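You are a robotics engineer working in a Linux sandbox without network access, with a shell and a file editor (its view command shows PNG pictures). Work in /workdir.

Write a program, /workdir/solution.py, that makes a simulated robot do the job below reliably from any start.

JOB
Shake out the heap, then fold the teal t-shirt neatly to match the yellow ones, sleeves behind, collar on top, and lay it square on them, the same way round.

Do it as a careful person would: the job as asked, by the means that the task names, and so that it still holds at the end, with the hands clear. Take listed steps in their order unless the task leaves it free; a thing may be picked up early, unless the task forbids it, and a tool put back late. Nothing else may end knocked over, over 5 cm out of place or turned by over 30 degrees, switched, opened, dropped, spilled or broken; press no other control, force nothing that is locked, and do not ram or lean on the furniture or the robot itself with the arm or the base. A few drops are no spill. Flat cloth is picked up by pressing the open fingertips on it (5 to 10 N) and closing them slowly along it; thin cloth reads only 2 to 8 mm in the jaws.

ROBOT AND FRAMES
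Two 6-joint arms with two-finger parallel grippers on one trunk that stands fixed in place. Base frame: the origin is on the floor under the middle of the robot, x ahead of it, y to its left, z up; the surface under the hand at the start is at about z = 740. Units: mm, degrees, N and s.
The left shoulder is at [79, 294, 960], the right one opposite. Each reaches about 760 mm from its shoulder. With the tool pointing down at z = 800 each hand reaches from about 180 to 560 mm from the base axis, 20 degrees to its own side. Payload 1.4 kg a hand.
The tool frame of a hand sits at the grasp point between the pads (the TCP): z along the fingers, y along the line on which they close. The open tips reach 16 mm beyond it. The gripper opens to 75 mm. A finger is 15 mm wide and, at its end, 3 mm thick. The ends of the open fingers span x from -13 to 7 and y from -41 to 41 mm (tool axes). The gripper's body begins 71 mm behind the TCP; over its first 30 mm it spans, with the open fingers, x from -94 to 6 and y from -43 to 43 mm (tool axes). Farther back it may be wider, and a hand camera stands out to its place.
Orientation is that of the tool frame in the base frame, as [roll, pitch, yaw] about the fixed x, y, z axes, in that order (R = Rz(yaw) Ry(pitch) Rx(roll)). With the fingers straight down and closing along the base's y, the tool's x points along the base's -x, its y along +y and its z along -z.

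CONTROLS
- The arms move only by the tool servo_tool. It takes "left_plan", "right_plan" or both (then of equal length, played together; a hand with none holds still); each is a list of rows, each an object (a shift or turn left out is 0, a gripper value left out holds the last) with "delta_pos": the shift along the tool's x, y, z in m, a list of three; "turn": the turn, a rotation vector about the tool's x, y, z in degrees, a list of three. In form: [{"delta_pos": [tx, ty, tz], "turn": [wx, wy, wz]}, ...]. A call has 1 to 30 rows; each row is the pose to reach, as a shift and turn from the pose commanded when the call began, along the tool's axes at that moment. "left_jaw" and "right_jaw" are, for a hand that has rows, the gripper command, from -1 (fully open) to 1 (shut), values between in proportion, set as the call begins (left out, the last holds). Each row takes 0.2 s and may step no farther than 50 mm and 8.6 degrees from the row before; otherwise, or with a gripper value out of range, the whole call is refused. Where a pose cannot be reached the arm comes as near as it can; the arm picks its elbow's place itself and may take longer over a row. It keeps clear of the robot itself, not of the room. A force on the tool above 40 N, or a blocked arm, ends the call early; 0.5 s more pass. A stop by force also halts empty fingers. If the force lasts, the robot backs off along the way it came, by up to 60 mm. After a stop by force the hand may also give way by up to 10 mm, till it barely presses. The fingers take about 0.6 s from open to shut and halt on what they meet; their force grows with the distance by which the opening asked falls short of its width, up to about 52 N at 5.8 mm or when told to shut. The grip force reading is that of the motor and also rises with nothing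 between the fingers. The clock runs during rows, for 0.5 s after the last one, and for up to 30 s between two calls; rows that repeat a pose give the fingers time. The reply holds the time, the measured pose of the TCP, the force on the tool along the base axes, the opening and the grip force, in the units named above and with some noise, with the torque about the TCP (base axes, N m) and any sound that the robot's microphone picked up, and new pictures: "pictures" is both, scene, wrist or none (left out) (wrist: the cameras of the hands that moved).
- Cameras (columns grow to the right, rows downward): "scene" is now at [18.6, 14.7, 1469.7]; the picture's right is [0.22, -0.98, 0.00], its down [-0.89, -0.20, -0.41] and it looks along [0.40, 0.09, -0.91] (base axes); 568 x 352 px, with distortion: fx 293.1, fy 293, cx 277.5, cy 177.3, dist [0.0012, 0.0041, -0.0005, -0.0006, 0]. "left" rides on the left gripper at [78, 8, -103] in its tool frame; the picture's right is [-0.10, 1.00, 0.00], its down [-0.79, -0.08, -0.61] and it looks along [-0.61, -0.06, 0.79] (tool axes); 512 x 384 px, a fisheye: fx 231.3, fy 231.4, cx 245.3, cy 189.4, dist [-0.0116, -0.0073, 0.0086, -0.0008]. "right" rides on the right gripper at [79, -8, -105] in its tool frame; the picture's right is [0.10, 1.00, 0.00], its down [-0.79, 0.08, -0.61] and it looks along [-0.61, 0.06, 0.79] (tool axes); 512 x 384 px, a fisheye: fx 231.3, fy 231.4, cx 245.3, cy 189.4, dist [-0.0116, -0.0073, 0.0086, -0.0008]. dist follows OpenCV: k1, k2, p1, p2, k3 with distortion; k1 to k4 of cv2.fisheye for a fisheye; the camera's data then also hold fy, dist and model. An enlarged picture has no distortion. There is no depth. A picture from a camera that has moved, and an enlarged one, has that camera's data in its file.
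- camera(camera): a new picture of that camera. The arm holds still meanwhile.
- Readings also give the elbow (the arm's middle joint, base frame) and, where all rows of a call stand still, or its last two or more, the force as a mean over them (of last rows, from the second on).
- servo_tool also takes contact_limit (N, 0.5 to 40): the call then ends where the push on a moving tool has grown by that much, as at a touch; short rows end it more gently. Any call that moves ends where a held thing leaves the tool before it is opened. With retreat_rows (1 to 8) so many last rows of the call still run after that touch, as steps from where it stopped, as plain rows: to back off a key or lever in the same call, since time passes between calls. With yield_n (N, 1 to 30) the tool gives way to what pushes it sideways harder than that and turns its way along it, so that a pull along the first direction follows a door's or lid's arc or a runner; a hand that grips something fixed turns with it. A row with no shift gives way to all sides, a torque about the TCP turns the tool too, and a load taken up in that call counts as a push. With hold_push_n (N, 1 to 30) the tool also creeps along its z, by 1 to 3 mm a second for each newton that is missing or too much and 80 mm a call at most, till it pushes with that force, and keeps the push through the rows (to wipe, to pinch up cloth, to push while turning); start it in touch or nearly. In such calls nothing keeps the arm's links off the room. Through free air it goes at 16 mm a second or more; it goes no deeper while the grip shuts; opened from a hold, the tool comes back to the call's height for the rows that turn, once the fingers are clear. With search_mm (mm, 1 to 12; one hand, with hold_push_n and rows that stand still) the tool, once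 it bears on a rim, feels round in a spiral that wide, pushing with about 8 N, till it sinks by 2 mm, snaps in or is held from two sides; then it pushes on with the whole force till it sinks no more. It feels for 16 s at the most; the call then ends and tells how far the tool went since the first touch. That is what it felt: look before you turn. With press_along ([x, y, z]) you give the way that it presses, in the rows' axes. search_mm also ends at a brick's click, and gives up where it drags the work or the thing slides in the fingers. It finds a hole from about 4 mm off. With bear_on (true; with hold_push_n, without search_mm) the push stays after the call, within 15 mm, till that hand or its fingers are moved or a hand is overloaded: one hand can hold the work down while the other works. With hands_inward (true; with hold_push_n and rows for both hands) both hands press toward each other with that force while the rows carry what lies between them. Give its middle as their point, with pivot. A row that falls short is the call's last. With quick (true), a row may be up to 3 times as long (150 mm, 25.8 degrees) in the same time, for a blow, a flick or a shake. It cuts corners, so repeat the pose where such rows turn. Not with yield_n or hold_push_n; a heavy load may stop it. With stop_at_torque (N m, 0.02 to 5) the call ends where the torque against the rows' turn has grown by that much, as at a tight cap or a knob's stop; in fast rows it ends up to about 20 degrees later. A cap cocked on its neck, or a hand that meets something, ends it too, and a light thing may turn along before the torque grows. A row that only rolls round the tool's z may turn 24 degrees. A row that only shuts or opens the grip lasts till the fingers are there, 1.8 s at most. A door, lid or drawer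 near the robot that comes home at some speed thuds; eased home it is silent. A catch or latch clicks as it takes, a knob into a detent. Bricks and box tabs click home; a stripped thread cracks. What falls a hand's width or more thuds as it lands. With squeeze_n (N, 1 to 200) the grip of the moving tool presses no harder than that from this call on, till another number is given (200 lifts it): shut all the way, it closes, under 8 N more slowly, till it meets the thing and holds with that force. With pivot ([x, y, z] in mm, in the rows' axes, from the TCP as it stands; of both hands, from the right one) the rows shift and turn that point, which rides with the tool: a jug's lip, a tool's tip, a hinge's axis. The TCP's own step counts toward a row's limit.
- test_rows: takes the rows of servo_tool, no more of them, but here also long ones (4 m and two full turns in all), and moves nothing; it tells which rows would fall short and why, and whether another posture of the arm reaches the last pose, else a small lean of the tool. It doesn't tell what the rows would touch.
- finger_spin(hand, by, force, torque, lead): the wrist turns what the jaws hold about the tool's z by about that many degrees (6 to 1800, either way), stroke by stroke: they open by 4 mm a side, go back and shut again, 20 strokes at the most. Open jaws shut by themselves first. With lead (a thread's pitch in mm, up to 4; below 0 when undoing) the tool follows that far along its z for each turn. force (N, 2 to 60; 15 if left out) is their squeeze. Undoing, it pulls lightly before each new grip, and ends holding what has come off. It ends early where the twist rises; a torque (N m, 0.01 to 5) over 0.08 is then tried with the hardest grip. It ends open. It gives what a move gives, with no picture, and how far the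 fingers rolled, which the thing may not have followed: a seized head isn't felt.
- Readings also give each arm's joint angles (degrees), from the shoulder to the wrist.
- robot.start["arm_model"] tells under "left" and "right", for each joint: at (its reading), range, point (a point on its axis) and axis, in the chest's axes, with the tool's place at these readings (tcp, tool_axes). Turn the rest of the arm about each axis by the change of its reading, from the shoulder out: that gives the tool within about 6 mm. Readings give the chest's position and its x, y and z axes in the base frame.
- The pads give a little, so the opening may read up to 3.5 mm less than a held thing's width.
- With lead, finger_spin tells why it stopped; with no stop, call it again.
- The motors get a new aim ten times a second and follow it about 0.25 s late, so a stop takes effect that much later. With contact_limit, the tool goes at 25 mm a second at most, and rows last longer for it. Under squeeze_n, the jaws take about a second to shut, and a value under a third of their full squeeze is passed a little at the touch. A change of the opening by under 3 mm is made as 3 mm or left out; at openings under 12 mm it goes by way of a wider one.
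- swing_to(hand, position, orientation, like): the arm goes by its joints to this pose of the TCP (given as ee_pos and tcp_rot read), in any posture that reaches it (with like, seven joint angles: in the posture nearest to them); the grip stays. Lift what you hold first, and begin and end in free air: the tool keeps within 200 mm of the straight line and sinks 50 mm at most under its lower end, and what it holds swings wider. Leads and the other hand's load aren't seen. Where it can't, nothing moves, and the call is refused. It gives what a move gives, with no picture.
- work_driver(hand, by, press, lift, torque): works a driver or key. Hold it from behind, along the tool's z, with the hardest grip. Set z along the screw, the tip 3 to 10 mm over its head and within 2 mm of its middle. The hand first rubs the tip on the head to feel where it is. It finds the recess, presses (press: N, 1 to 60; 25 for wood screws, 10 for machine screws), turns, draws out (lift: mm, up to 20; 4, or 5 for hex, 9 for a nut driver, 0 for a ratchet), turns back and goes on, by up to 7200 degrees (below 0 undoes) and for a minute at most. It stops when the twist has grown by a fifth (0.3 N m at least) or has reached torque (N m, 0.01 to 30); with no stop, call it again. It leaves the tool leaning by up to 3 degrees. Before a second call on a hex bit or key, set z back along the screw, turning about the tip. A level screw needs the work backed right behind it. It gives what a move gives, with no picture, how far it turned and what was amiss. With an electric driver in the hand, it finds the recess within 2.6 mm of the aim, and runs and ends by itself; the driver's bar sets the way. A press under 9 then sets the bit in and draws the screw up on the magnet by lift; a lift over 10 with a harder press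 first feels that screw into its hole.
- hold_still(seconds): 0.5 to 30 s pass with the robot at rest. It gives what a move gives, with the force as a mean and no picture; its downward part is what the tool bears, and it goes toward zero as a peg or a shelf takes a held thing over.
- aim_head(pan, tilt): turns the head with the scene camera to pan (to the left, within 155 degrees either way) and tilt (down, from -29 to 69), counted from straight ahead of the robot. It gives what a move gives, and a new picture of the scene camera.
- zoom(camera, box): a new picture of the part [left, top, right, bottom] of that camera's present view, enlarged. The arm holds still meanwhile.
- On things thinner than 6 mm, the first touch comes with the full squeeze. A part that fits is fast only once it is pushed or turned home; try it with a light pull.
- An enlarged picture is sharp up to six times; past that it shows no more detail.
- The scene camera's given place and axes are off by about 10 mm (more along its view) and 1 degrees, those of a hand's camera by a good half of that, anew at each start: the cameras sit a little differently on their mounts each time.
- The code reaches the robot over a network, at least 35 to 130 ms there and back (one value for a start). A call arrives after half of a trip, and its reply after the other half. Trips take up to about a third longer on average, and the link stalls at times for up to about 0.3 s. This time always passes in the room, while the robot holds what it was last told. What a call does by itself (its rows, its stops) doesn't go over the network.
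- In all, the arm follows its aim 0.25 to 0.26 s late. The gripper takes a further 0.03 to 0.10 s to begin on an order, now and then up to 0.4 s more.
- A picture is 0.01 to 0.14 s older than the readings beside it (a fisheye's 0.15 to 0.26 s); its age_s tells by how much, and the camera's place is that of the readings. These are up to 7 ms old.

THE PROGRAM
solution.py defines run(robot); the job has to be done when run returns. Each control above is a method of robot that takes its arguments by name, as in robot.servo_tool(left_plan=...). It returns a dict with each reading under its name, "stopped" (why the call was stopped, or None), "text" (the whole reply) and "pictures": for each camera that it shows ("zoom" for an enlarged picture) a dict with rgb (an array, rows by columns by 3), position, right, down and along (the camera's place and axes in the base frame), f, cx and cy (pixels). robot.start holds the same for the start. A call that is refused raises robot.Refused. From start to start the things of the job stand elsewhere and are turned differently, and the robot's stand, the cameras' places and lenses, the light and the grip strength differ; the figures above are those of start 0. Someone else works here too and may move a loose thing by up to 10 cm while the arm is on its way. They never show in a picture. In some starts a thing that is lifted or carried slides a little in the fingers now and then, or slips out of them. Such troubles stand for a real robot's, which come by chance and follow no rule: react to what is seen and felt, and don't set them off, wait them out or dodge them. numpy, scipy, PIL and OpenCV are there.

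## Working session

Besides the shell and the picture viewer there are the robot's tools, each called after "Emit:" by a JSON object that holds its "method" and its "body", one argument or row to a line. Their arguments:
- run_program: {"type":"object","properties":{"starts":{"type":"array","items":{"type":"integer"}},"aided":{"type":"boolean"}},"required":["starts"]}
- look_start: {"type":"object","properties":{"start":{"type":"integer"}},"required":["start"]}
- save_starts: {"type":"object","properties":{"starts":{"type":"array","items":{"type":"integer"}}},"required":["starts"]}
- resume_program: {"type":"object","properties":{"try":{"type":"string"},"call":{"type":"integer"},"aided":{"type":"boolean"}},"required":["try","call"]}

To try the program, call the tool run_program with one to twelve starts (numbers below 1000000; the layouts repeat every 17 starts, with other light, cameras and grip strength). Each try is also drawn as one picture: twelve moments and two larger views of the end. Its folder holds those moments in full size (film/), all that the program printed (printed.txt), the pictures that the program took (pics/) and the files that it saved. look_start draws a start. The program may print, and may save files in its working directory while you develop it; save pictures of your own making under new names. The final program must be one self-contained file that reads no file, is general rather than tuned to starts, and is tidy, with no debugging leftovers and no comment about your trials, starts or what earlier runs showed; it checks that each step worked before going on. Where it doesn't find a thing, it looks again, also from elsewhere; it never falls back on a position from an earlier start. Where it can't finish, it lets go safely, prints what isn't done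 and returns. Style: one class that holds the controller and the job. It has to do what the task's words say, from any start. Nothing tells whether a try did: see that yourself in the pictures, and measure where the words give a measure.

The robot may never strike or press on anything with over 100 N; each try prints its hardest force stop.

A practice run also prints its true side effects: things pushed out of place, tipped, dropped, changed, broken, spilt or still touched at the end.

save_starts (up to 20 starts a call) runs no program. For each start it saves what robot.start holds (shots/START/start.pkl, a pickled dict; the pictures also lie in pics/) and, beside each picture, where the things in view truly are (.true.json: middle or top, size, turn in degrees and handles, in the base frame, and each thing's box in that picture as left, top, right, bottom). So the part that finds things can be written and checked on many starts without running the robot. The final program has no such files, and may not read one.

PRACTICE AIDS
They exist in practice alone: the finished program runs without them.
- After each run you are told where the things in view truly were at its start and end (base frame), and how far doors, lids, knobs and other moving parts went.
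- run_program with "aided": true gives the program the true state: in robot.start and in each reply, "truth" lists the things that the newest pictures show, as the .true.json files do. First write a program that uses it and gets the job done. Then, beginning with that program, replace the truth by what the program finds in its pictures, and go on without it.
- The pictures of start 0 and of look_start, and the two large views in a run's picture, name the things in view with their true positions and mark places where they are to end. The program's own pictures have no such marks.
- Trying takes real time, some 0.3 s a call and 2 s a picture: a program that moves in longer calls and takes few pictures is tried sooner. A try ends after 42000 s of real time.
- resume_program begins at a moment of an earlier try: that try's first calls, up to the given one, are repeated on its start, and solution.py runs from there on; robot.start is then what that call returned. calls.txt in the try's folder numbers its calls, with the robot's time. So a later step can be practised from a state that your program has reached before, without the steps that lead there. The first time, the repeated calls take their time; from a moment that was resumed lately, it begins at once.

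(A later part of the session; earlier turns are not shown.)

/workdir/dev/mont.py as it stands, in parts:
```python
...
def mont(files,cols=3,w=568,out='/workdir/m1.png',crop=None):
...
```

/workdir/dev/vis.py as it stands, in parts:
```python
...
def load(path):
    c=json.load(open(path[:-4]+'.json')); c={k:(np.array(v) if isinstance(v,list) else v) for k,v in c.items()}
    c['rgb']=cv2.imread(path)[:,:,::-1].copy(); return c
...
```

```bash
cd /workdir; ls; ls dev; cat dev/p_geom.py dev/p_vis.py
```

```text
dev
m1.png
m2.png
pics
runs
shots
solution.py
start0
build.sh
cal1.py
cal2.py
calib_true.pkl
col.py
e1.py
e2.py
e3.py
kin.py
lib0.py
lib1.py
mont.py
nl.py
p_ctl.py
p_geom.py
p_plan.py
p_see.py
p_vis.py
s1.py
t.py
v1.py
v2.py
vis.py
import cv2
import numpy as np
from scipy import ndimage
from scipy.optimize import least_squares
from scipy.spatial.transform import Rotation

HANDS = ("left", "right")
SIDE = {"left": 1, "right": -1}
OTHER = {"left": "right", "right": "left"}
TABLE = 740.0
UP = np.array([0.0, 0.0, 1.0])

# The robot's own build (mm): fingertip in the tool frame, base plate, arm links.
TIP = np.array([-3.0, 0.0, 16.0])
PLATE_BACK, PLATE_FRONT, PLATE_HALF, PLATE_TOP = -78.6, 163.6, 434.1, 856.5
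UPPER_ARM, FOREARM, ELBOW_SET, WRIST_LINK = 264.0, 245.0, 60.0, 74.0
HAND_BALLS = np.array(
    [[-44, 0, -115, 32], [78, 0, -103, 22], [44, 0, -116, 12], [0, -22, 0, 6], [0, 22, 0, 6],
     [-28, -25, -40, 12], [-28, 25, -40, 12]]
    + [[x, y, -88, 18] for x in (-76, -44, -12) for y in (-28, 28)], float)
RADII = np.r_[[42] * 3, [33] * 7, [36] * 2, HAND_BALLS[:, 3]]
YAWS, TILTS, ROLLS = np.arange(-180, 180, 10.0), np.arange(-40, 91, 5.0), np.arange(-50, 51, 10.0)


def unit(angle):
    return np.array([np.cos(np.radians(angle)), np.sin(np.radians(angle))])


def heading(vector):
    return float(np.degrees(np.arctan2(vector[1], vector[0])))


def wrap(angle, period=360.0):
    return (angle + period / 2) % period - period / 2


def at(xy, height):
    """The point that lies so high over the table."""
    return np.array([xy[0], xy[1], TABLE + height], float)


def orient(yaw=0.0, tilt=0.0, roll=0.0):
    """Fingers down, their tips leaning by tilt toward yaw. Without roll they close level."""
    angles = np.stack(np.broadcast_arrays(yaw, -np.asarray(tilt, float), roll), -1)
    return Rotation.from_euler("ZYX", angles, degrees=True).as_matrix() @ np.diag([-1.0, 1.0, -1.0])


def posture(hand, tip, rot):
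    """For many hand orientations: the room left to the joints' ends, and balls that cover the arm."""
    tcp, x, z = tip - rot @ TIP, rot[..., 0], rot[..., 2]
    base = np.array([60.0, 300.0 * SIDE[hand], 960.0])
    wrist = tcp - 44.0 * x - 166.3 * z
    radius = np.linalg.norm((wrist - base)[:, :2], axis=1)
    out = (wrist - base) * [1, 1, 0] / radius[:, None]

    def link(angle):
        return out * np.sin(angle)[:, None] + UP * np.cos(angle)[:, None]

    pitch = np.arctan2((z * out).sum(1), z[:, 2]) % (2 * np.pi)
    fourth = wrist - WRIST_LINK * link(pitch)
    shoulder = base + 20.0 * out
    ahead, height = ((fourth - shoulder) * out).sum(1), fourth[:, 2] - base[2]
    span, fore = np.hypot(ahead, height), np.hypot(FOREARM, ELBOW_SET)
    bend = np.arccos(np.clip((span**2 - UPPER_ARM**2 - fore**2) / (2 * UPPER_ARM * fore), -1, 1))
    q2 = np.arctan2(ahead, height) - np.arctan2(fore * np.sin(bend), UPPER_ARM + fore * np.cos(bend))
    q3 = bend + np.arctan2(ELBOW_SET, FOREARM)
    q5 = np.arcsin(np.clip((z * np.cross(UP, out)).sum(1), -1, 1))
    under = link(pitch + np.pi / 2)
    q6 = np.arctan2((np.cross(under, x) * z).sum(1), (under * x).sum(1))
    joints = np.degrees([q2, q3, pitch - q2 - q3, q5, q6])
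    room = np.min([(UPPER_ARM + fore - 3 - span) / 2, 100 - np.abs(joints[0] - 15), 172 - joints[1],
                   87 - np.abs(joints[2]), 82 - np.abs(joints[3]), 115 - np.abs(joints[4])], axis=0)
    elbow = shoulder + UPPER_ARM * link(q2) + ELBOW_SET * link(q2 + q3 - np.pi / 2)
    balls = [shoulder + (elbow - shoulder) * s for s in (0.5, 0.75, 1.0)]
    balls += [elbow + (fourth - elbow) * s for s in np.linspace(0.15, 1, 7)]
    balls += [wrist, wrist - 60.0 * under]
    on_hand = tcp[:, None] + np.einsum("nij,kj->nki", rot, HAND_BALLS[:, :3])
    return room, np.concatenate([np.stack(balls, 1), on_hand], 1)


def way(tip, yaw, yaw_play=None, tilt=0.0, tilt_play=25.0, roll_play=25.0):
    """A point of a fingertip's track, with the wished orientation and how far it may stray (degrees).

    yaw is the direction of the ridge of cloth between the fingers, either way round.
    """
    def wish(yaws, tilts, rolls):
        cost = ((tilts - tilt) / tilt_play) ** 2 + (rolls / roll_play) ** 2
        return cost if yaw_play is None else cost + (wrap(yaws, 180) / yaw_play) ** 2

    return np.asarray(tip, float), yaw, wish


class View:
    """A picture with its camera's geometry; mount is the camera's error on its mount (degrees, mm)."""

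    def __init__(self, picture, mount=np.zeros(6)):
        self.picture, self.rgb = picture, picture["rgb"]
        axes = np.stack([picture["right"], picture["down"], picture["along"]], 1)
        self.position = picture["position"] + axes @ mount[3:]
        self.axes = axes @ Rotation.from_rotvec(mount[:3], degrees=True).as_matrix()

    def project(self, points):
        c = self.picture
        x, y, z = np.moveaxis((np.asarray(points, float) - self.position) @ self.axes, -1, 0)
        k = c.get("dist")
        if c.get("model") == "fisheye":
            r = np.hypot(x, y) + 1e-9
            t = np.arctan2(r, z)
            gain = t * np.polyval([k[3], k[2], k[1], k[0], 1], t * t) / r
            x, y = x * gain, y * gain
        else:
            x, y = x / np.maximum(z, 1), y / np.maximum(z, 1)
            if k is not None:
                r = np.minimum(x * x + y * y, 4)
                gain = np.polyval([k[4], k[1], k[0], 1], r)
                x, y = (x * gain + 2 * k[2] * x * y + k[3] * (r + 2 * x * x),
                        y * gain + 2 * k[3] * x * y + k[2] * (r + 2 * y * y))
        return np.stack([c["f"] * x + c["cx"], c.get("fy", c["f"]) * y + c["cy"]], -1)

    def sample(self, points):
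        """The colours seen at a grid of points; black outside the picture."""
        pixels = self.project(points).astype(np.float32)
        return cv2.remap(self.rgb, pixels[..., 0], pixels[..., 1], cv2.INTER_LINEAR)
```

```bash
cd /workdir; cat dev/p_ctl.py dev/p_plan.py dev/p_see.py; cat dev/build.sh dev/v2.py
```

```text
class Trouble(Exception):
    """A step did not go as planned."""


class ShirtFolder:
    def __init__(self, robot):
        self.robot = robot
        self.reply = robot.start
        self.command = {h: self.measured(h) for h in HANDS}
        self.adrift = set()
        self.mount = np.zeros(6)
        self.table_axes, self.table_near, self.table_far, self.table_right = np.eye(2), 170.0, 620.0, -100.0

    # ------------------------------------------------------------------ motion

    def measured(self, hand):
        rot = Rotation.from_euler("xyz", self.reply[hand + "_tcp_rot"], degrees=True).as_matrix()
        return np.array(self.reply[hand + "_ee_pos"], float) + rot @ TIP, rot

    def rows(self, hand, poses):
        tip, rot = self.command[hand]
        return [{"delta_pos": (rot.T @ (p - r @ TIP - tip + rot @ TIP) / 1000).tolist(),
                 "turn": Rotation.from_matrix(rot.T @ r).as_rotvec(degrees=True).tolist()} for p, r in poses]

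    def play(self, paths, opening=None, **options):
        """Send one pose a row; raises Trouble where an arm was stopped or fell short."""
        for first in range(0, len(next(iter(paths.values()))), 30):
            call = dict(options)
            for hand, poses in paths.items():
                call[hand + "_plan"] = self.rows(hand, poses[first:first + 30])
                width = opening.get(hand) if isinstance(opening, dict) else opening
                if width is not None:
                    call[hand + "_jaw"] = 1 - width / 37.5
            self.reply = self.robot.servo_tool(**call)
            short = [line for line in self.reply["text"].splitlines() if "out of reach" in line]
            if self.reply["stopped"] or short:
                self.command.update({h: self.measured(h) for h in paths})
                self.adrift.update(paths)
                raise Trouble(self.reply["stopped"] or short[0])
            self.command.update({h: poses[first:first + 30][-1] for h, poses in paths.items()})

    def move(self, routes, step=46.0, rest=0, **options):
        """Take the hands together through their poses, in rows of at most step mm."""
        limit = 24.0 if options.get("quick") else 8.2
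        paths, last = {h: [] for h in routes}, {h: self.command[h] for h in routes}
        for goals in zip(*routes.values()):
            goals = dict(zip(routes, goals))
            turns = {h: Rotation.from_matrix(goals[h][1] @ last[h][1].T).as_rotvec() for h in routes}
            count = 1
            for hand in routes:
                angle = np.linalg.norm(turns[hand])
                reach = np.linalg.norm(goals[hand][0] - last[hand][0]) + 16.5 * angle
                count = max(count, int(np.ceil(max(reach / step, np.degrees(angle) / limit))))
            for hand in routes:
                tip, rot = last[hand]
                paths[hand] += [(tip + (goals[hand][0] - tip) * s, Rotation.from_rotvec(turns[hand] * s).as_matrix() @ rot)
                                for s in np.arange(1, count + 1) / count]
            last = goals
        self.play({h: paths[h] + [last[h]] * rest for h in routes}, **options)

    def jaws(self, hands, opening, rows=3):
        self.play({h: [self.command[h]] * rows for h in hands}, opening)

    def holds(self, hand):
        return 0.8 < self.reply[hand + "_width"] < 25

    def rest_track(self, hand, tip, yaw):
        """From tip out to the hand's resting place beside the head camera's view."""
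        home = np.array([310.0, 490.0 * SIDE[hand], 970.0])
        middle = np.r_[max((tip[0] + home[0]) / 2, 280), (tip[1] + home[1]) / 2, max(tip[2], 920)]
        return [way(middle, yaw, tilt=15), way(home, yaw, tilt=15)]

    def park(self):
        """Lift the hands and take them aside, and take up exact commands again after a stop."""
        tracks = {}
        for hand in HANDS:
            tip = self.command[hand][0]
            tracks[hand] = self.rest_track(hand, tip, 0)
            if np.linalg.norm(tracks[hand][-1][0] - tip) < 25:
                del tracks[hand]
                continue
            lifted = np.r_[max(tip[0], 215), tip[1], max(tip[2], min(tip[2] + 100, 900))]
            tracks[hand].insert(0, way(lifted, 0))
        if tracks:
            self.move(self.plan(tracks)[0])
        for hand in sorted(self.adrift):
            tip, rot = self.command[hand]
            angles = Rotation.from_matrix(rot).as_euler("xyz", degrees=True)
            self.reply = self.robot.swing_to(hand=hand, position=(tip - rot @ TIP).tolist(), orientation=angles.tolist())
            self.adrift.discard(hand)

    def approach_track(self, hand, spot, yaw, yaw_play, height=0.0):
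        """From where the hand is down onto a spot, the fingertips level; the last point is the touch."""
        over = at((max(spot[0], 215), spot[1]), height + 100)
        middle = (self.command[hand][0] + over) / 2
        middle[0], middle[2] = max(middle[0], 260), max(middle[2], 900)
        return [way(middle, yaw, tilt=10), way(over, yaw, 40), way(at(spot, height), yaw, yaw_play, roll_play=1)]

    def pinch(self, routes, opening=30.0):
        """Follow the approach, press the open fingertips on the cloth and close them along it."""
        goals = {h: route[-1] for h, route in routes.items()}
        self.move({h: route[:-1] + [(goals[h][0] + 18 * UP, goals[h][1])] for h, route in routes.items()}, opening=opening)
        press = {}
        for hand, (tip, rot) in goals.items():
            lag = (self.measured(hand)[0] - tip) * [1, 1, 0]
            reach = np.hypot(tip[0] - 60, tip[1] - 300 * SIDE[hand])
            depth = np.clip(3 + 10 * (reach / 360) ** 2, 11, 36)
            press[hand] = [(tip - lag, rot), (tip - lag - depth * UP, rot)]
        self.move(press, step=25)
        self.jaws(routes, 0, rows=4)
        if not all(self.holds(h) for h in routes):
            raise Trouble("the fingers closed on nothing")
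    # ------------------------------------------------------------------ planning

    def clearance(self, balls):
        """How far each posture keeps from the table, the wall, the side counter and the robot's base."""
        hand, radii = balls[:, 10:], RADII[10:]
        x, y, z = hand[..., 0], hand[..., 1], hand[..., 2]
        plate = np.hypot(np.maximum(x - PLATE_FRONT, 0), np.maximum(np.abs(z - PLATE_TOP + 8) - 8, 0))
        column = np.hypot(np.hypot(x - 60, np.abs(y) - 300), np.maximum(z - 980, 0)) - 68
        depth = balls[..., :2] @ self.table_axes[:, 0]
        counter = np.max([depth[:, 10:] - self.table_near, 380 - y, z - 925], axis=0)
        floor = np.where(radii > 15, z - TABLE, np.inf)
        near = (np.min([plate, column, counter, floor], axis=0) - radii).min(1)
        return np.minimum(near, (self.table_far + 5 - depth - RADII).min(1))

    def plan(self, tracks, start=None):
        """Choose the hands' orientations along tracks of way() points; returns the poses and a cost.

        A dynamic programme over a grid of orientations keeps each hand near its wishes, within
        reach and clear of the room; the hands are planned in turn to keep clear of each other.
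        """
        start = self.command if start is None else start
        grid = np.stack(np.meshgrid(YAWS, TILTS, ROLLS, indexing="ij"), -1)
        shape, grid = grid.shape[:3], grid.reshape(-1, 3)
        rots = orient(*grid.T)
        steps = [(wrap(YAWS[:, None] - YAWS) / 14) ** 2, ((TILTS[:, None] - TILTS) / 14) ** 2,
                 ((ROLLS[:, None] - ROLLS) / 14) ** 2]
        layers = {}
        for hand, track in tracks.items():
            layers[hand] = []
            for tip, yaw, wish in track:
                keep = np.nonzero(wish(*grid.T) < 60)[0]
                rot = Rotation.from_euler("z", yaw, degrees=True).as_matrix() @ rots[keep]
                room, balls = posture(hand, tip, rot)
                cost = wish(*grid[keep].T) + 20 * np.maximum(2 - room, 0) + 0.3 * np.maximum(7 - room, 0)
                if not layers[hand] and hand in start:
                    turn = np.arccos(np.clip(((rot * start[hand][1]).sum((1, 2)) - 1) / 2, -1, 1))
                    cost += (np.degrees(turn) / 20) ** 2
                good = cost < cost.min() + 120
                keep, rot, balls, cost = keep[good], rot[good], balls[good], cost[good]
                cost += 4 * np.maximum(10 - self.clearance(balls), 0)
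                layers[hand].append((keep, rot, balls.astype(np.float32), cost))

        def solve(hand, others, margin):
            total, history = np.zeros(shape), []
            for (keep, _, balls, cost), other in zip(layers[hand], others):
                for axis, step in enumerate(steps):
                    total = np.moveaxis((np.moveaxis(total, axis, -1)[..., None] + step).min(-2), -1, axis)
                here = total.ravel()[keep] + cost
                live = np.nonzero(here < here.min() + 150)[0]
                if other is not None:
                    flat = balls[live].reshape(-1, 3)
                    square = (flat**2).sum(1)[:, None] + (other**2).sum(1) - 2 * flat @ other.T
                    gap = (np.sqrt(np.maximum(square, 0)) - RADII).min(1).reshape(len(live), -1) - RADII
                    here[live] += margin * np.maximum(16 - gap.min(1), 0)
                total = np.full(shape, 1e9)
                total.ravel()[keep[live]] = here[live]
                history.append(total.ravel())
            picks = [history[-1].argmin()]
            for earlier in history[-2::-1]:
                i, j, k = np.unravel_index(picks[0], shape)
                picks.insert(0, (earlier + (steps[0][i][:, None, None] + steps[1][j][:, None] + steps[2][k]).ravel()).argmin())
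            return [np.searchsorted(layer[0], p) for layer, p in zip(layers[hand], picks)], history[-1].min()

        count = len(next(iter(tracks.values())))
        bodies = {h: [None] * count for h in HANDS}
        for hand in set(start) - set(tracks):
            bodies[hand] = [posture(hand, start[hand][0], start[hand][1][None])[1][0]] * count
        picks, costs = {}, {}
        for margin in (0.1, 0.6, 3.0) if len(tracks) > 1 else (3.0,):
            for hand in tracks:
                picks[hand], costs[hand] = solve(hand, bodies[OTHER[hand]], margin)
                bodies[hand] = [layer[2][i] for layer, i in zip(layers[hand], picks[hand])]
        poses = {h: [(point[0], layer[1][i]) for point, layer, i in zip(tracks[h], layers[h], picks[h])] for h in tracks}
        return poses, sum(costs.values())
    # ------------------------------------------------------------------ seeing

    def calibrate(self):
        """Find how the head camera sits on its mount from the edges of the robot's own base plate."""
        pictures = []
        for pan, tilt in ((-35, 64), (45, 64), (8, 69)):
            self.reply = self.robot.aim_head(pan=pan, tilt=tilt)
            pictures.append(self.reply["pictures"]["scene"])
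        corners = np.array([[PLATE_FRONT, -PLATE_HALF, PLATE_TOP], [PLATE_FRONT, PLATE_HALF, PLATE_TOP],
                            [PLATE_BACK, PLATE_HALF, PLATE_TOP], [PLATE_BACK, -PLATE_HALF, PLATE_TOP]])
        sides = [(corners[i], corners[(i + 1) % 4], n) for i, n in enumerate((90, 40, 90, 40))]
        rim = np.vstack([np.linspace(a, b, n + 2)[1:-1] for a, b, n in sides])
        outward = np.vstack([np.tile(np.cross(b - a, UP) / np.linalg.norm(b - a), (n, 1)) for a, b, n in sides])

        def edge_points(picture, reach):
            view = View(picture, self.mount)
            pixels = view.project(rim)
            along = view.project(rim + np.cross(UP, outward)) - pixels
            normal = along[:, ::-1] * [-1, 1] / np.linalg.norm(along, axis=1)[:, None]
            offsets = np.arange(-reach - 3, reach + 3.1, 0.25)
            probe = (pixels[:, None] + normal[:, None] * offsets[:, None]).astype(np.float32)
            green = cv2.GaussianBlur(view.rgb[..., 1].astype(np.float32), (0, 0), 0.7)
            line = cv2.remap(green, probe[..., 0], probe[..., 1], cv2.INTER_CUBIC, borderMode=cv2.BORDER_REPLICATE)
            rise = (line[:, 16:-8] - line[:, 8:-16]) * (line[:, 24:] > 1.5 * line[:, :-24] + 10)
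            best = rise.argmax(1)
            found = pixels + normal * offsets[12 + best][:, None]
            good = (rise.max(1) > 12) & (best > 0) & (best < rise.shape[1] - 1)
            good &= ((found > 5) & (found < np.array(green.shape[::-1]) - 6)).all(1)
            return picture, rim[good], found[good], normal[good]

        def misfit(mount, seen):
            gaps = [((View(p, mount).project(points) - found) * normal).sum(1) for p, points, found, normal in seen]
            return np.concatenate(gaps + [0.3 * mount / [1, 1, 1, 10, 10, 15]])

        for reach in (26, 12, 5, 2):
            seen = [edge_points(p, reach) for p in pictures]
            fit = least_squares(misfit, self.mount, args=(seen,), loss="cauchy", f_scale=reach / 6,
                                x_scale=[1, 1, 1, 10, 10, 10])
            self.mount = fit.x
        if (np.abs(fit.fun) < 0.7).sum() < 120:
            raise Trouble("the base plate was not seen well enough to calibrate the head camera")
        return View(pictures[-1], self.mount)

    def find_table(self, view):
        """The table's far, right and near edges, as offsets along its own axes."""
        depths, sides = np.arange(60.0, 860, 2), np.arange(-520.0, 560, 2)

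        def slopes(angle):
            axes = np.stack([unit(angle), unit(angle + 90)], 1)
            flat = np.stack(np.meshgrid(depths, sides, indexing="ij"), -1) @ axes.T
            colour = view.sample(np.dstack([flat, np.full(flat.shape[:2], TABLE)])).astype(np.float32) + 1
            bare = (colour.min(-1) > 0.62 * colour.max(-1)) & (colour.max(-1) > 40) & (flat[..., 0] > 195)
            bare = cv2.erode(bare.astype(np.uint8), np.ones((9, 9), np.uint8))
            gray = cv2.GaussianBlur(np.log(colour[..., 0]), (0, 0), 1.0)
            return axes, bare, [np.clip(g, -0.015, 0.015) * bare for g in np.gradient(gray)]

        def far_edge(angle):
            darker = -slopes(angle)[2][0][:, sides > -200].mean(1) * (depths > 520)
            return darker.max(), angle, depths[darker.argmax()]

        angle = max(far_edge(a) for a in np.arange(-30, 31, 2.0))[1]
        _, angle, self.table_far = max(far_edge(a) for a in angle + np.arange(-1.5, 1.6, 0.5))
        self.table_axes, bare, (deeper, leftward) = slopes(angle)
        top = (depths > self.table_far - 380) & (depths < self.table_far - 10)
        self.table_right = sides[(leftward[top].mean(0) * (sides < 50)).argmax()]
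        front = np.abs(deeper[:, sides > self.table_right]).sum(1) / (bare[:, sides > self.table_right].sum(1) + 60)
        front *= (depths < self.table_far - 480) & (depths > self.table_far - 540)
        self.table_near = depths[front.argmax()] if front.max() > 0.004 else self.table_far - 520

    def enlarge(self, points):
        """An enlarged picture from the head camera that shows these points."""
        pixels = self.head.project(points)
        size = np.array(self.head.rgb.shape[1::-1])
        low, high = np.clip(pixels.min(0), 0, size - 20), np.clip(pixels.max(0), 20, size)
        self.reply = self.robot.zoom(camera="scene", box=[int(v) for v in (*low, *high)])
        return View(self.reply["pictures"]["zoom"], self.mount)
#!/bin/bash
# usage: build.sh out parts...
cd /workdir/dev; out=$1; shift; cat "$@" > $out; python3 -m py_compile $out
exec(''.join(open(f).read()+'\n' for f in ['p_geom.py','p_vis.py','p_ctl.py','p_plan.py','p_see.py']))
import pickle,time
E,H=pickle.load(open('calib_true.pkl','rb')); ims=[]
for s in [0,1,2,3,5,7,9,10,12,13,15,16]:
    D=pickle.load(open(f'../runs/007_start{s}/data.pkl','rb'))
    class Rb:
        start=D['start']; it=iter([3,1,0])
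        def aim_head(self,**k): return D['views'][next(self.it)]
    t=time.time();c=ShirtFolder(Rb()); v=c.calibrate(); c.find_table(v)
    print(s,np.round(c.mount-E.get(s,0),1),round(heading(c.table_axes[:,0]),1),c.table_far,c.table_far-c.table_near,c.table_right,round(time.time()-t,1), np.round(np.array(D['start']['truth'][0]['neck'][:2])@c.table_axes-[c.table_far,c.table_right]))
```

View /workdir/start0/pics/000_scene.png

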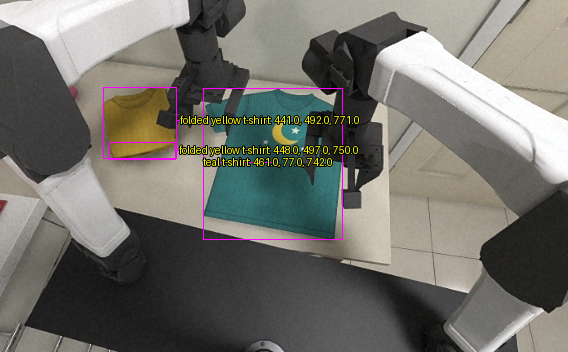

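```bash
cd /workdir; cat dev/s1.py; cat dev/cal1.py; cat dev/vis.py dev/mont.py; cat dev/lib1.py; cat dev/e3.py; ls runs; python3 -c "
import pickle
D=pickle.load(open('runs/007_start0/data.pkl','rb'))
print(D['start']['truth'])
print(D['start'].keys())"
```

```text
import time,sys
exec(open('p_geom.py').read()+'\nclass P:\n'+open('p_plan.py').read())
p=P(); p.table_axes=np.eye(2); p.table_near=180; p.table_far=690; p.command={}
def ang(R):
    a=Rotation.from_matrix(R@np.diag([-1,1,-1.])).as_euler('ZYX',degrees=True); return '%d/%d/%d'%(round(a[0]),round(-a[1]),round(a[2]))
def side(C,al,sg,arc):
    u=unit(al); v=unit(al+90); T={}
    for h,uu in (('left',180),('right',-180)):
        q=C+uu*u+sg*92*v
        T[h]=[way(at(q,0),al,6,roll_play=1)]+[way(at(q+sg*a*v,z),al,10) for a,z in arc]
    return T
def half(C,al,w=70):
    u=unit(al); v=unit(al+90); T={}
    for h in HANDS:
        q=C+SIDE[h]*w*v
        T[h]=[way(at(q,0),al+90,4,roll_play=1),way(at(q,120),al+90,10),way(at(q,210),al+90,10)]
    return T
if __name__=='__main__':
  for al in (40,50,60,70,85):
    for cx in (340,380,420):
      o=[]
      for cy in (-60,0,60):
        C=np.array([cx,cy]); t=time.time()
        o.append([round(p.plan(T)[1]) for T in (side(C,al,1,[(-100,185),(20,5)]),side(C,al,-1,[(-140,185),(10,5)]),half(C,al))])
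      print(al,cx,o,round(time.time()-t,2))
from vis import *
import pickle, glob
from scipy.optimize import least_squares
from scipy.spatial.transform import Rotation as Rot
np.set_printoptions(suppress=True,precision=1,linewidth=200)
def teal(rgb):
    f=cv2.GaussianBlur(rgb.astype(np.float32),(0,0),0.7)+4
    return ((f[...,1]+f[...,2])/2-f[...,0])/(f.sum(-1)/3)
def rays(c,uv):
    x=(uv[:,0]-c['cx'])/c['f']; y=(uv[:,1]-c['cy'])/c.get('fy',c['f'])
    if c.get('model')=='fisheye':
        r=np.hypot(x,y); t=r.copy(); k=c['dist']
        for _ in range(8): t=r/(1+k[0]*t**2+k[1]*t**4+k[2]*t**6+k[3]*t**8)
        return np.stack([x/r*np.sin(t),y/r*np.sin(t),np.cos(t)],1)
    if 'dist' in c:
        p=cv2.undistortPoints(np.stack([x,y],1)[:,None].astype(np.float64),np.eye(3),np.array(c['dist'],float))[:,0]; x,y=p.T
    return np.stack([x,y,1+0*x],1)
def axes(c): return np.stack([c['right'],c['down'],c['along']],1)
def fix(c,e):
    A=axes(c); B=A@Rot.from_rotvec(e[:3],degrees=True).as_matrix()
    return dict(c,position=c['position']+A@e[3:6],right=B[:,0],down=B[:,1],along=B[:,2])
def hit(c,d,z=742):
    w=d@axes(c).T; return (c['position']+w*((z-c['position'][2])/w[:,2])[:,None])[:,:2]
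def contour(c,wrist=False):
    im=cv2.resize(c['rgb'],None,fx=3,fy=3,interpolation=cv2.INTER_LINEAR).astype(np.float32)
    t=teal(im); m=(t>0.35).astype(np.uint8)
    n,l,st,_=cv2.connectedComponentsWithStats(m); m=(l==1+st[1:,4].argmax()).astype(np.uint8)
    cs=max(cv2.findContours(m,0,1)[0],key=len)[:,0].astype(float)
    g=cv2.GaussianBlur(m.astype(np.float32),(0,0),4); gy,gx=np.gradient(g); i=cs.astype(int)
    nrm=-np.stack([gx[i[:,1],i[:,0]],gy[i[:,1],i[:,0]]],1); nrm/=np.linalg.norm(nrm,axis=1)[:,None]+1e-9
    s=np.arange(-6,12,.5); P=(cs[:,None]+nrm[:,None]*s[None,:,None]).astype(np.float32)
    pr=cv2.remap(im[...,0],P[...,0],P[...,1],1)
    ok=(pr[:,-1]>pr[:,0]+45)&(cs.min(1)>15)&(cs[:,0]<im.shape[1]-15)&(cs[:,1]<im.shape[0]-15)
    k=np.gradient(pr,axis=1)**2; off=(k*s).sum(1)/(k.sum(1)+1e-9)
    return ((cs+nrm*off[:,None]+.5)/3-.5)[ok][::5]
H0=np.array([[0,166.5],[263,167],[250,205],[338,259],[348,252],[408,140],[437,64],[448,54],[437,28],[434,0.]])
def poly(H): return np.vstack([H,H[-2::-1]*[1,-1]])
def dist(P,V):
    A=V; B=np.roll(V,-1,0); D=B-A
    t=np.clip(((P[:,None]-A)*D).sum(-1)/(D*D).sum(-1),0,1); E=P[:,None]-A-t[...,None]*D
    d=np.linalg.norm(E,axis=-1); j=d.argmin(1); i=np.arange(len(P))
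    return d[i,j]*np.sign(D[j,0]*E[i,j,1]-D[j,1]*E[i,j,0])
def frame(t):
    q=np.array(t['own_corners']+[t['neck']])[:,:2]; p=np.array([[0,166.5],[0,-166.5],[346,-252.3],[346,252.3],[434,0]])
    U,_,Vt=np.linalg.svd((q-q.mean(0)).T@(p-p.mean(0))); R=U@Vt
    return q.mean(0)-R@p.mean(0),R
if __name__=='__main__':
    S={}
    for s in [0,1,2,3,5,7,9,10,12,13,15]:
        D=pickle.load(open(f'../runs/007_start{s}/data.pkl','rb')); o,R=frame(D['start']['truth'][0])
        V=[list(v['pictures'].values())[0] for v in D['views']]
        S[s]=(D,o,R,[(c,rays(c,contour(c))) for c in V])
    def res(e,s,H):
        D,o,R,V=S[s]; return np.concatenate([dist((hit(fix(c,e),d)-o)@R,poly(H)) for c,d in V])
    H=H0.copy(); E={s:np.zeros(6) for s in S}
    for it in range(2):
        for s in S: E[s]=least_squares(res,E[s],args=(s,H),loss='soft_l1',x_scale=[1,1,1,10,10,10]).x
        P=np.vstack([(hit(fix(c,E[s]),d)-S[s][1])@S[s][2] for s in S for c,d in S[s][3]])[::4]
        H=least_squares(lambda x:np.r_[dist(P,poly(x.reshape(-1,2))),.3*(x-H0.ravel())],H.ravel(),loss='soft_l1').x.reshape(-1,2); H[-1,1]=0
    print(H.tolist().__repr__()[:0],np.round(H,1).tolist())
    for s in S:
        print(s,np.round(E[s],2).tolist(),'f',S[s][3][0][0]['f'],'res',np.median(np.abs(res(E[s],s,H))).round(2))
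        D,o,R,V=S[s]
        for w,_ in D['tips']:
            for h in ('left','right'):
                c=w['pictures'][h]; d=rays(c,contour(c))
                r=least_squares(lambda e:dist((hit(fix(c,e),d)-o)@R,poly(H)),np.zeros(6),loss='soft_l1',x_scale=[1,1,1,10,10,10]); e=r.x
                c2=fix(c,e); Rt=Rot.from_euler('xyz',w[h+'_tcp_rot'],degrees=True).as_matrix(); tip=np.array(w[h+'_ee_pos'])+Rt@[0,0,16]
                tip2=c2['position']+axes(c2)@axes(c).T@(tip-c['position'])
                if s<6: print('    ',h[0],'rot(tool)',Rt.T@axes(c)@e[:3],'tip err(base)',tip2-tip,'res',np.median(np.abs(r.fun)).round(2))
    pickle.dump((E,H),open('calib_true.pkl','wb'))
import numpy as np, cv2, json
def load(path):
    c=json.load(open(path[:-4]+'.json')); c={k:(np.array(v) if isinstance(v,list) else v) for k,v in c.items()}
    c['rgb']=cv2.imread(path)[:,:,::-1].copy(); return c
def project(c,P):
    d=np.asarray(P,float)-c['position']
    x,y,z=d@c['right'],d@c['down'],d@c['along']
    if c.get('model')=='fisheye':
        r=np.hypot(x,y)+1e-9; t=np.arctan2(r,z); k=c['dist']
        s=t*(1+k[0]*t**2+k[1]*t**4+k[2]*t**6+k[3]*t**8)/r; x,y=x*s,y*s
    else:
        x,y=x/z,y/z
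        if 'dist' in c:
            k=c['dist']; r2=x*x+y*y; s=1+k[0]*r2+k[1]*r2**2+k[4]*r2**3
            x,y=x*s+2*k[2]*x*y+k[3]*(r2+2*x*x),y*s+k[2]*(r2+2*y*y)+2*k[3]*x*y
    return np.stack([c['f']*x+c['cx'],c.get('fy',c['f'])*y+c['cy']],-1)
def top(c,z=742,X=(750,100),Y=(700,-400),res=1.):
    xs=np.arange(X[0],X[1],-res); ys=np.arange(Y[0],Y[1],-res)
    G=np.stack(np.broadcast_arrays(xs[:,None],ys[None,:],z),-1)
    uv=project(c,G).astype(np.float32)
    return cv2.remap(c['rgb'],uv[...,0],uv[...,1],cv2.INTER_CUBIC)
import cv2, numpy as np, sys, glob, os
def mont(files,cols=3,w=568,out='/workdir/m1.png',crop=None):
    ims=[]
    for f in files:
        im=cv2.imread(f) if isinstance(f,str) else f
        if crop: im=im[crop[1]:crop[3],crop[0]:crop[2]]
        im=cv2.resize(im,(w,int(im.shape[0]*w/im.shape[1])),interpolation=cv2.INTER_CUBIC if w>im.shape[1] else cv2.INTER_AREA)
        if isinstance(f,str): cv2.putText(im,os.path.basename(f)[:-4],(4,16),0,0.55,(0,0,255),2)
        ims.append(im)
    rows=[]
    for i in range(0,len(ims),cols):
        r=ims[i:i+cols]; h=max(x.shape[0] for x in r)
        r=[np.pad(x,((0,h-x.shape[0]),(0,0),(0,0))) for x in r]+[np.zeros((h,w,3),np.uint8)]*(cols-len(r))
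        rows.append(np.hstack(r))
    cv2.imwrite(out,np.vstack(rows))
if __name__=='__main__':
    mont(sys.argv[3:],int(sys.argv[1]),int(sys.argv[2]))
import numpy as np, time, cv2
from scipy.spatial.transform import Rotation as Rot
HANDS=('left','right'); SIDE={'left':1,'right':-1}
TABLE=740.; TIP=np.array([-3.,0,16])
def unit(a): return np.array([np.cos(np.radians(a)),np.sin(np.radians(a))])
def orient(yaw=0,tilt=0,roll=0):
    "fingers down; yaw about z; tilt>0 points the tips along the yaw direction; roll>0 points them to its left"
    a=np.stack(np.broadcast_arrays(yaw,-np.asarray(tilt),roll),-1)
    return Rot.from_euler('ZYX',a,degrees=True).as_matrix()@np.diag([-1,1,-1.])
def ik(h,tip,R):
    tcp=tip-R@TIP; z=R[...,2]; x=R[...,0]
    W=tcp-44*x-166.3*z-np.array([60,300*SIDE[h],960.])
    a=np.arctan2(W[...,1],W[...,0]); er=np.stack([np.cos(a),np.sin(a),0*a],-1); et=np.stack([-np.sin(a),np.cos(a),0*a],-1)
    zr=(z*er).sum(-1); zt=(z*et).sum(-1); phi=np.arctan2(-z[...,2],zr); q5=np.arcsin(np.clip(zt,-1,1))
    r=np.hypot(W[...,0],W[...,1])-20-74*np.cos(phi); hz=W[...,2]+74*np.sin(phi)
    d=np.hypot(r,hz); L1,L2=264.,252.2
    c=(d*d-L1*L1-L2*L2)/(2*L1*L2); bend=np.arccos(np.clip(c,-1,1))
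    q2=np.arctan2(r,hz)-np.arctan2(L2*np.sin(bend),L1+L2*np.cos(bend)); q3=bend+np.radians(13.76)
    q4=phi-q2-(q3-np.pi/2)
    dn=-er*np.sin(phi)[...,None]-np.array([0,0,1.])*np.cos(phi)[...,None]
    q6=np.arctan2((np.cross(dn,x)*z).sum(-1),(dn*x).sum(-1))
    q=np.degrees(np.stack([a,q2,q3,q4,q5,q6],-1))
    marg=np.min([(L1+L2-6-d)/2,86-np.abs(q[...,3]),85-np.abs(q[...,4]),115-np.abs(q[...,5]),172-q[...,2],115-q[...,1],q[...,1]+85],0)
    return q,marg
class C:
    def __init__(s,robot):
        s.robot=robot; s.r=robot.start; s.t0=time.time()
        s.cmd={h:s.pose(h) for h in HANDS}
    def pose(s,h):
        R=Rot.from_euler('xyz',s.r[h+'_tcp_rot'],degrees=True).as_matrix()
        return np.array(s.r[h+'_ee_pos'],float)+R@TIP,R
    def log(s,tag,hs=HANDS):
        o='%s t=%.1f real=%.0f stop=%s'%(tag,s.r['time'],time.time()-s.t0,s.r['stopped'])
        for h in hs:
            p,R=s.pose(h)
            o+='\n   %s p=%s d=%s dr=%s F=%s w=%.1f g=%.1f'%(h[0],np.round(p,1),np.round(p-s.cmd[h][0],1),np.round(Rot.from_matrix(R@s.cmd[h][1].T).as_rotvec(degrees=True),1),s.r.get(h+'_mean force',s.r[h+'_ft_force']),s.r[h+'_width'],s.r[h+'_grasp_force'])
        ex=[l for l in s.r['text'].split('\n') if not l.startswith(('time','left_','right_','chest','head','left joints allow','right joints allow'))]
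        print(o,ex if ex else '')
    def swing(s,h,p,R):
        p=np.array(p,float)
        s.r=s.robot.swing_to(hand=h,position=(p-R@TIP).tolist(),orientation=Rot.from_matrix(R).as_euler('xyz',degrees=True).tolist())
        s.cmd[h]=(p,R)
    def rows(s,h,poses):
        p0,R0=s.cmd[h]; p0=p0-R0@TIP
        return [dict(delta_pos=(R0.T@(p-R@TIP-p0)/1000).tolist(),turn=Rot.from_matrix(R0.T@R).as_rotvec(degrees=True).tolist()) for p,R in poses]
    def play(s,paths,jaw=None,**kw):
        n=len(next(iter(paths.values())))
        for i in range(0,n,30):
            a=dict(kw)
            for h,ps in paths.items():
                a[h+'_plan']=s.rows(h,ps[i:i+30])
                if jaw is not None:
                    w=jaw[h] if isinstance(jaw,dict) else jaw
                    if w is not None: a[h+'_jaw']=1-2*w/75
            s.r=s.robot.servo_tool(**a)
            for h,ps in paths.items(): s.cmd[h]=ps[i:i+30][-1]
            if s.r['stopped']: s.log('STOPPED'); break
        return s.r
    def go(s,way,step=35,turn=8,hold=0,**kw):
        way={h:(w if isinstance(w,list) else [w]) for h,w in way.items()}
        paths={h:[] for h in way}; cur={h:s.cmd[h] for h in way}
        for k in range(len(next(iter(way.values())))):
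            nxt={h:(np.array(w[k][0],float),cur[h][1] if w[k][1] is None else w[k][1]) for h,w in way.items()}
            rv={h:Rot.from_matrix(nxt[h][1]@cur[h][1].T).as_rotvec() for h in way}
            n=max(1,int(np.ceil(max(max(np.linalg.norm(nxt[h][0]-cur[h][0])/step,np.degrees(np.linalg.norm(rv[h]))/turn) for h in way))))
            for h in way:
                for i in range(1,n+1):
                    paths[h].append((cur[h][0]+(nxt[h][0]-cur[h][0])*i/n,Rot.from_rotvec(rv[h]*i/n).as_matrix()@cur[h][1]))
            cur=nxt
        for h in way: paths[h]+=[cur[h]]*hold
        return s.play(paths,**kw)
    def stay(s,hs,n=1,**kw):
        return s.play({h:[s.cmd[h]]*n for h in hs},**kw)
    def park(s,hs=HANDS,**kw):
        s.go({h:[(np.r_[s.cmd[h][0][:2],max(860,s.cmd[h][0][2])],None),(np.array([330,SIDE[h]*330,920]),orient(0,10)),(np.array([300,SIDE[h]*520,970]),orient(SIDE[h]*30,10))] for h in hs},step=46,**kw)
    def look(s):
        s.r=s.robot.zoom(camera='scene',box=[110,70,400,290])
        for t in s.r.get('truth',[]):
            if 'teal' in t['name']: print('TRUTH',t); return t
    def pinch(s,spec,gap=30,depth=None,pics='none'):
        "spec: hand -> (xy, R)"
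        s.go({h:[(np.r_[p,TABLE+110],R),(np.r_[p,TABLE+22],R)] for h,(p,R) in spec.items()},step=45,jaw=gap); s.log('above',spec)
        aim={h:p-(s.pose(h)[0][:2]-p) for h,(p,R) in spec.items()}
        dep={h:np.clip(10*(np.hypot(p[0]-60,p[1]-300*SIDE[h])/360)**2+3,12,38) for h,(p,R) in spec.items()}
        s.go({h:[(np.r_[aim[h],TABLE],None),(np.r_[aim[h],TABLE-dep[h]],None)] for h in spec},step=25); s.log('press',spec)
        s.stay(spec,4,jaw=0,pictures=pics); s.log('shut',spec)
def best(h,tip,yaw,tilts=(-30,40),dyaw=20,pref=0):
    Y,T=np.meshgrid(np.arange(-dyaw,dyaw+1,2.5),np.arange(tilts[0],tilts[1]+1,2.5)); Y=Y.ravel();T=T.ravel()
    R=orient(yaw+Y,T); tip=np.atleast_2d(tip)
    m=np.min([ik(h,t,R)[1] for t in tip],0)
    cost=(Y/10)**2+((T-pref)/20)**2+np.where(m<4,3*(4-m),0)
    i=cost.argmin(); print('best',h,np.round(tip[0]),yaw+Y[i],T[i],round(m[i],1)); return R[i]
import pickle
def run(robot):
    c=C(robot); D={'start':robot.start,'views':[],'tips':[],'tests':[]}
    c.park()
    for pan,tilt in [(0,69),(45,62),(25,45),(-35,62),(10,62)]:
        c.r=robot.aim_head(pan=pan,tilt=tilt); D['views'].append(c.r)
    f=c.r['pictures']['scene']['f']
    r=robot.zoom(camera='scene',box=[277-f*.7,177-f*.45,277+f*.7,177+f*.42]); D['views'].append(r)
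    for x,y in [(300,150),(480,170)]:
        c.go({h:[(np.array([x,SIDE[h]*y,860]),orient(-SIDE[h]*90,35)),(np.array([x,SIDE[h]*y,830]),None)] for h in HANDS},jaw=0,step=45,pictures='wrist'); c.log('tips')
        w=c.r
        r=robot.zoom(camera='scene',box=[277-f*.5,177-f*.3,277+f*.7,177+f*.44]); D['tips'].append((w,r))
    c.park()
    if abs(robot.start['left_ee_pos'][0]-335.6)<.2:
        rng=np.random.default_rng(0)
        c.go({h:(np.array([330,SIDE[h]*330,900]),orient(0,10)) for h in HANDS},step=45)
        n=0
        while n<260:
            ctr=np.array([rng.uniform(200,520),rng.uniform(-120,120),rng.uniform(745,1000)])
            a=rng.uniform(0,180); d=rng.choice([20,60,150]); T={}
            for h in HANDS:
                p=ctr+np.r_[SIDE[h]*d*unit(a),rng.uniform(-20,20)]
                T[h]=(p,orient(-SIDE[h]*rng.uniform(-90,130),rng.uniform(-20,50),rng.normal(0,10)))
            if n>=200:
                h=HANDS[n%2]; T={h:(np.array([rng.uniform(60,160),SIDE[h]*rng.uniform(-50,400),rng.uniform(745,950)]),orient(rng.uniform(-100,100),rng.uniform(-30,30)))}
            P={h:[(c.cmd[h][0]+(T[h][0]-c.cmd[h][0])*i/20,Rot.from_rotvec(Rot.from_matrix(T[h][1]@c.cmd[h][1].T).as_rotvec()*i/20).as_matrix()@c.cmd[h][1]) for i in range(1,21)] for h in T}
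            if min(ik(h,p,R)[1] for h in T for p,R in P[h])<2: continue
            n+=1
            try: r=robot.test_rows(**{h+'_plan':c.rows(h,P[h]) for h in P})
            except robot.Refused as e: print('refused',e); continue
            if n<6 or n>255: print(r['text'],r.keys(),time.time()-c.t0)
            D['tests'].append((P,r['text'],dict(c.cmd)))
    pickle.dump(D,open('data.pkl','wb'))
002_start1
004_start0
005_start0
006_start0
007_start0
007_start1
007_start10
007_start12
007_start13
007_start15
007_start16
007_start2
007_start3
007_start5
007_start7
007_start9
[{'name': 'teal t-shirt', 'centre': [461.0, 77.0, 742.0], 'corners': [[239.0, -102.0, 742.0], [589.0, -169.0, 743.0], [561.0, 335.0, 743.0], [220.0, 230.0, 742.0]], 'top_z': 748.0, 'own_corners': [[220.0, 230.0, 742.0], [239.0, -102.0, 742.0], [589.0, -169.0, 743.0], [561.0, 335.0, 743.0]], 'lies_open': 1.0, 'neck': [663.0, 88.0, 742.0]}, {'name': 'folded yellow t-shirt', 'centre': [441.0, 492.0, 771.0], 'size': [189.0, 229.0, 21.0], 'yaw': -57.0, 'tilt': 0, 'foot_top_z': [761.0, 782.0]}, {'name': 'folded yellow t-shirt', 'centre': [448.0, 497.0, 750.0], 'size': [189.0, 229.0, 21.0], 'yaw': -60.0, 'tilt': 0, 'foot_top_z': [738.0, 762.0]}]
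dict_keys(['stopped', 'text', 'time', 'left_ee_pos', 'left_tcp_rot', 'left_ft_force', 'left_moment', 'left_width', 'left_grasp_force', 'left_joint angles', 'left_elbow', 'right_ee_pos', 'right_tcp_rot', 'right_ft_force', 'right_moment', 'right_width', 'right_grasp_force', 'right_joint angles', 'right_elbow', 'chest position', 'chest axes', 'head pan, tilt', 'truth', 'pictures', 'arm_model'])
```

```bash
cd /workdir; cat > dev/t.py <<'E'
import pickle,sys
sys.path.insert(0,'dev')
from mont import mont
ims=[]
for s in (0,9,13,7,16,10):
    D=pickle.load(open(f'runs/007_start{s}/data.pkl','rb'))
    ims.append(D['views'][1]['pictures']['scene']['rgb'][:,:,::-1].copy())
    print(s,D['views'][5]['pictures']['zoom']['rgb'].shape,D['views'][5]['pictures']['zoom']['f'],D['views'][1]['pictures']['scene']['f'],D['views'][1]['pictures']['scene']['rgb'].shape)
mont(ims,3,568)
E
python3 dev/t.py
```

```text
0 (351, 568, 3) 403.4 293.1 (352, 568, 3)
9 (351, 568, 3) 403.7 218.8 (352, 568, 3)
13 (351, 568, 3) 403.4 265.5 (352, 568, 3)
7 (351, 568, 3) 403.3 243.5 (352, 568, 3)
16 (351, 568, 3) 403.4 267.1 (352, 568, 3)
10 (351, 568, 3) 403.7 250.2 (352, 568, 3)
```

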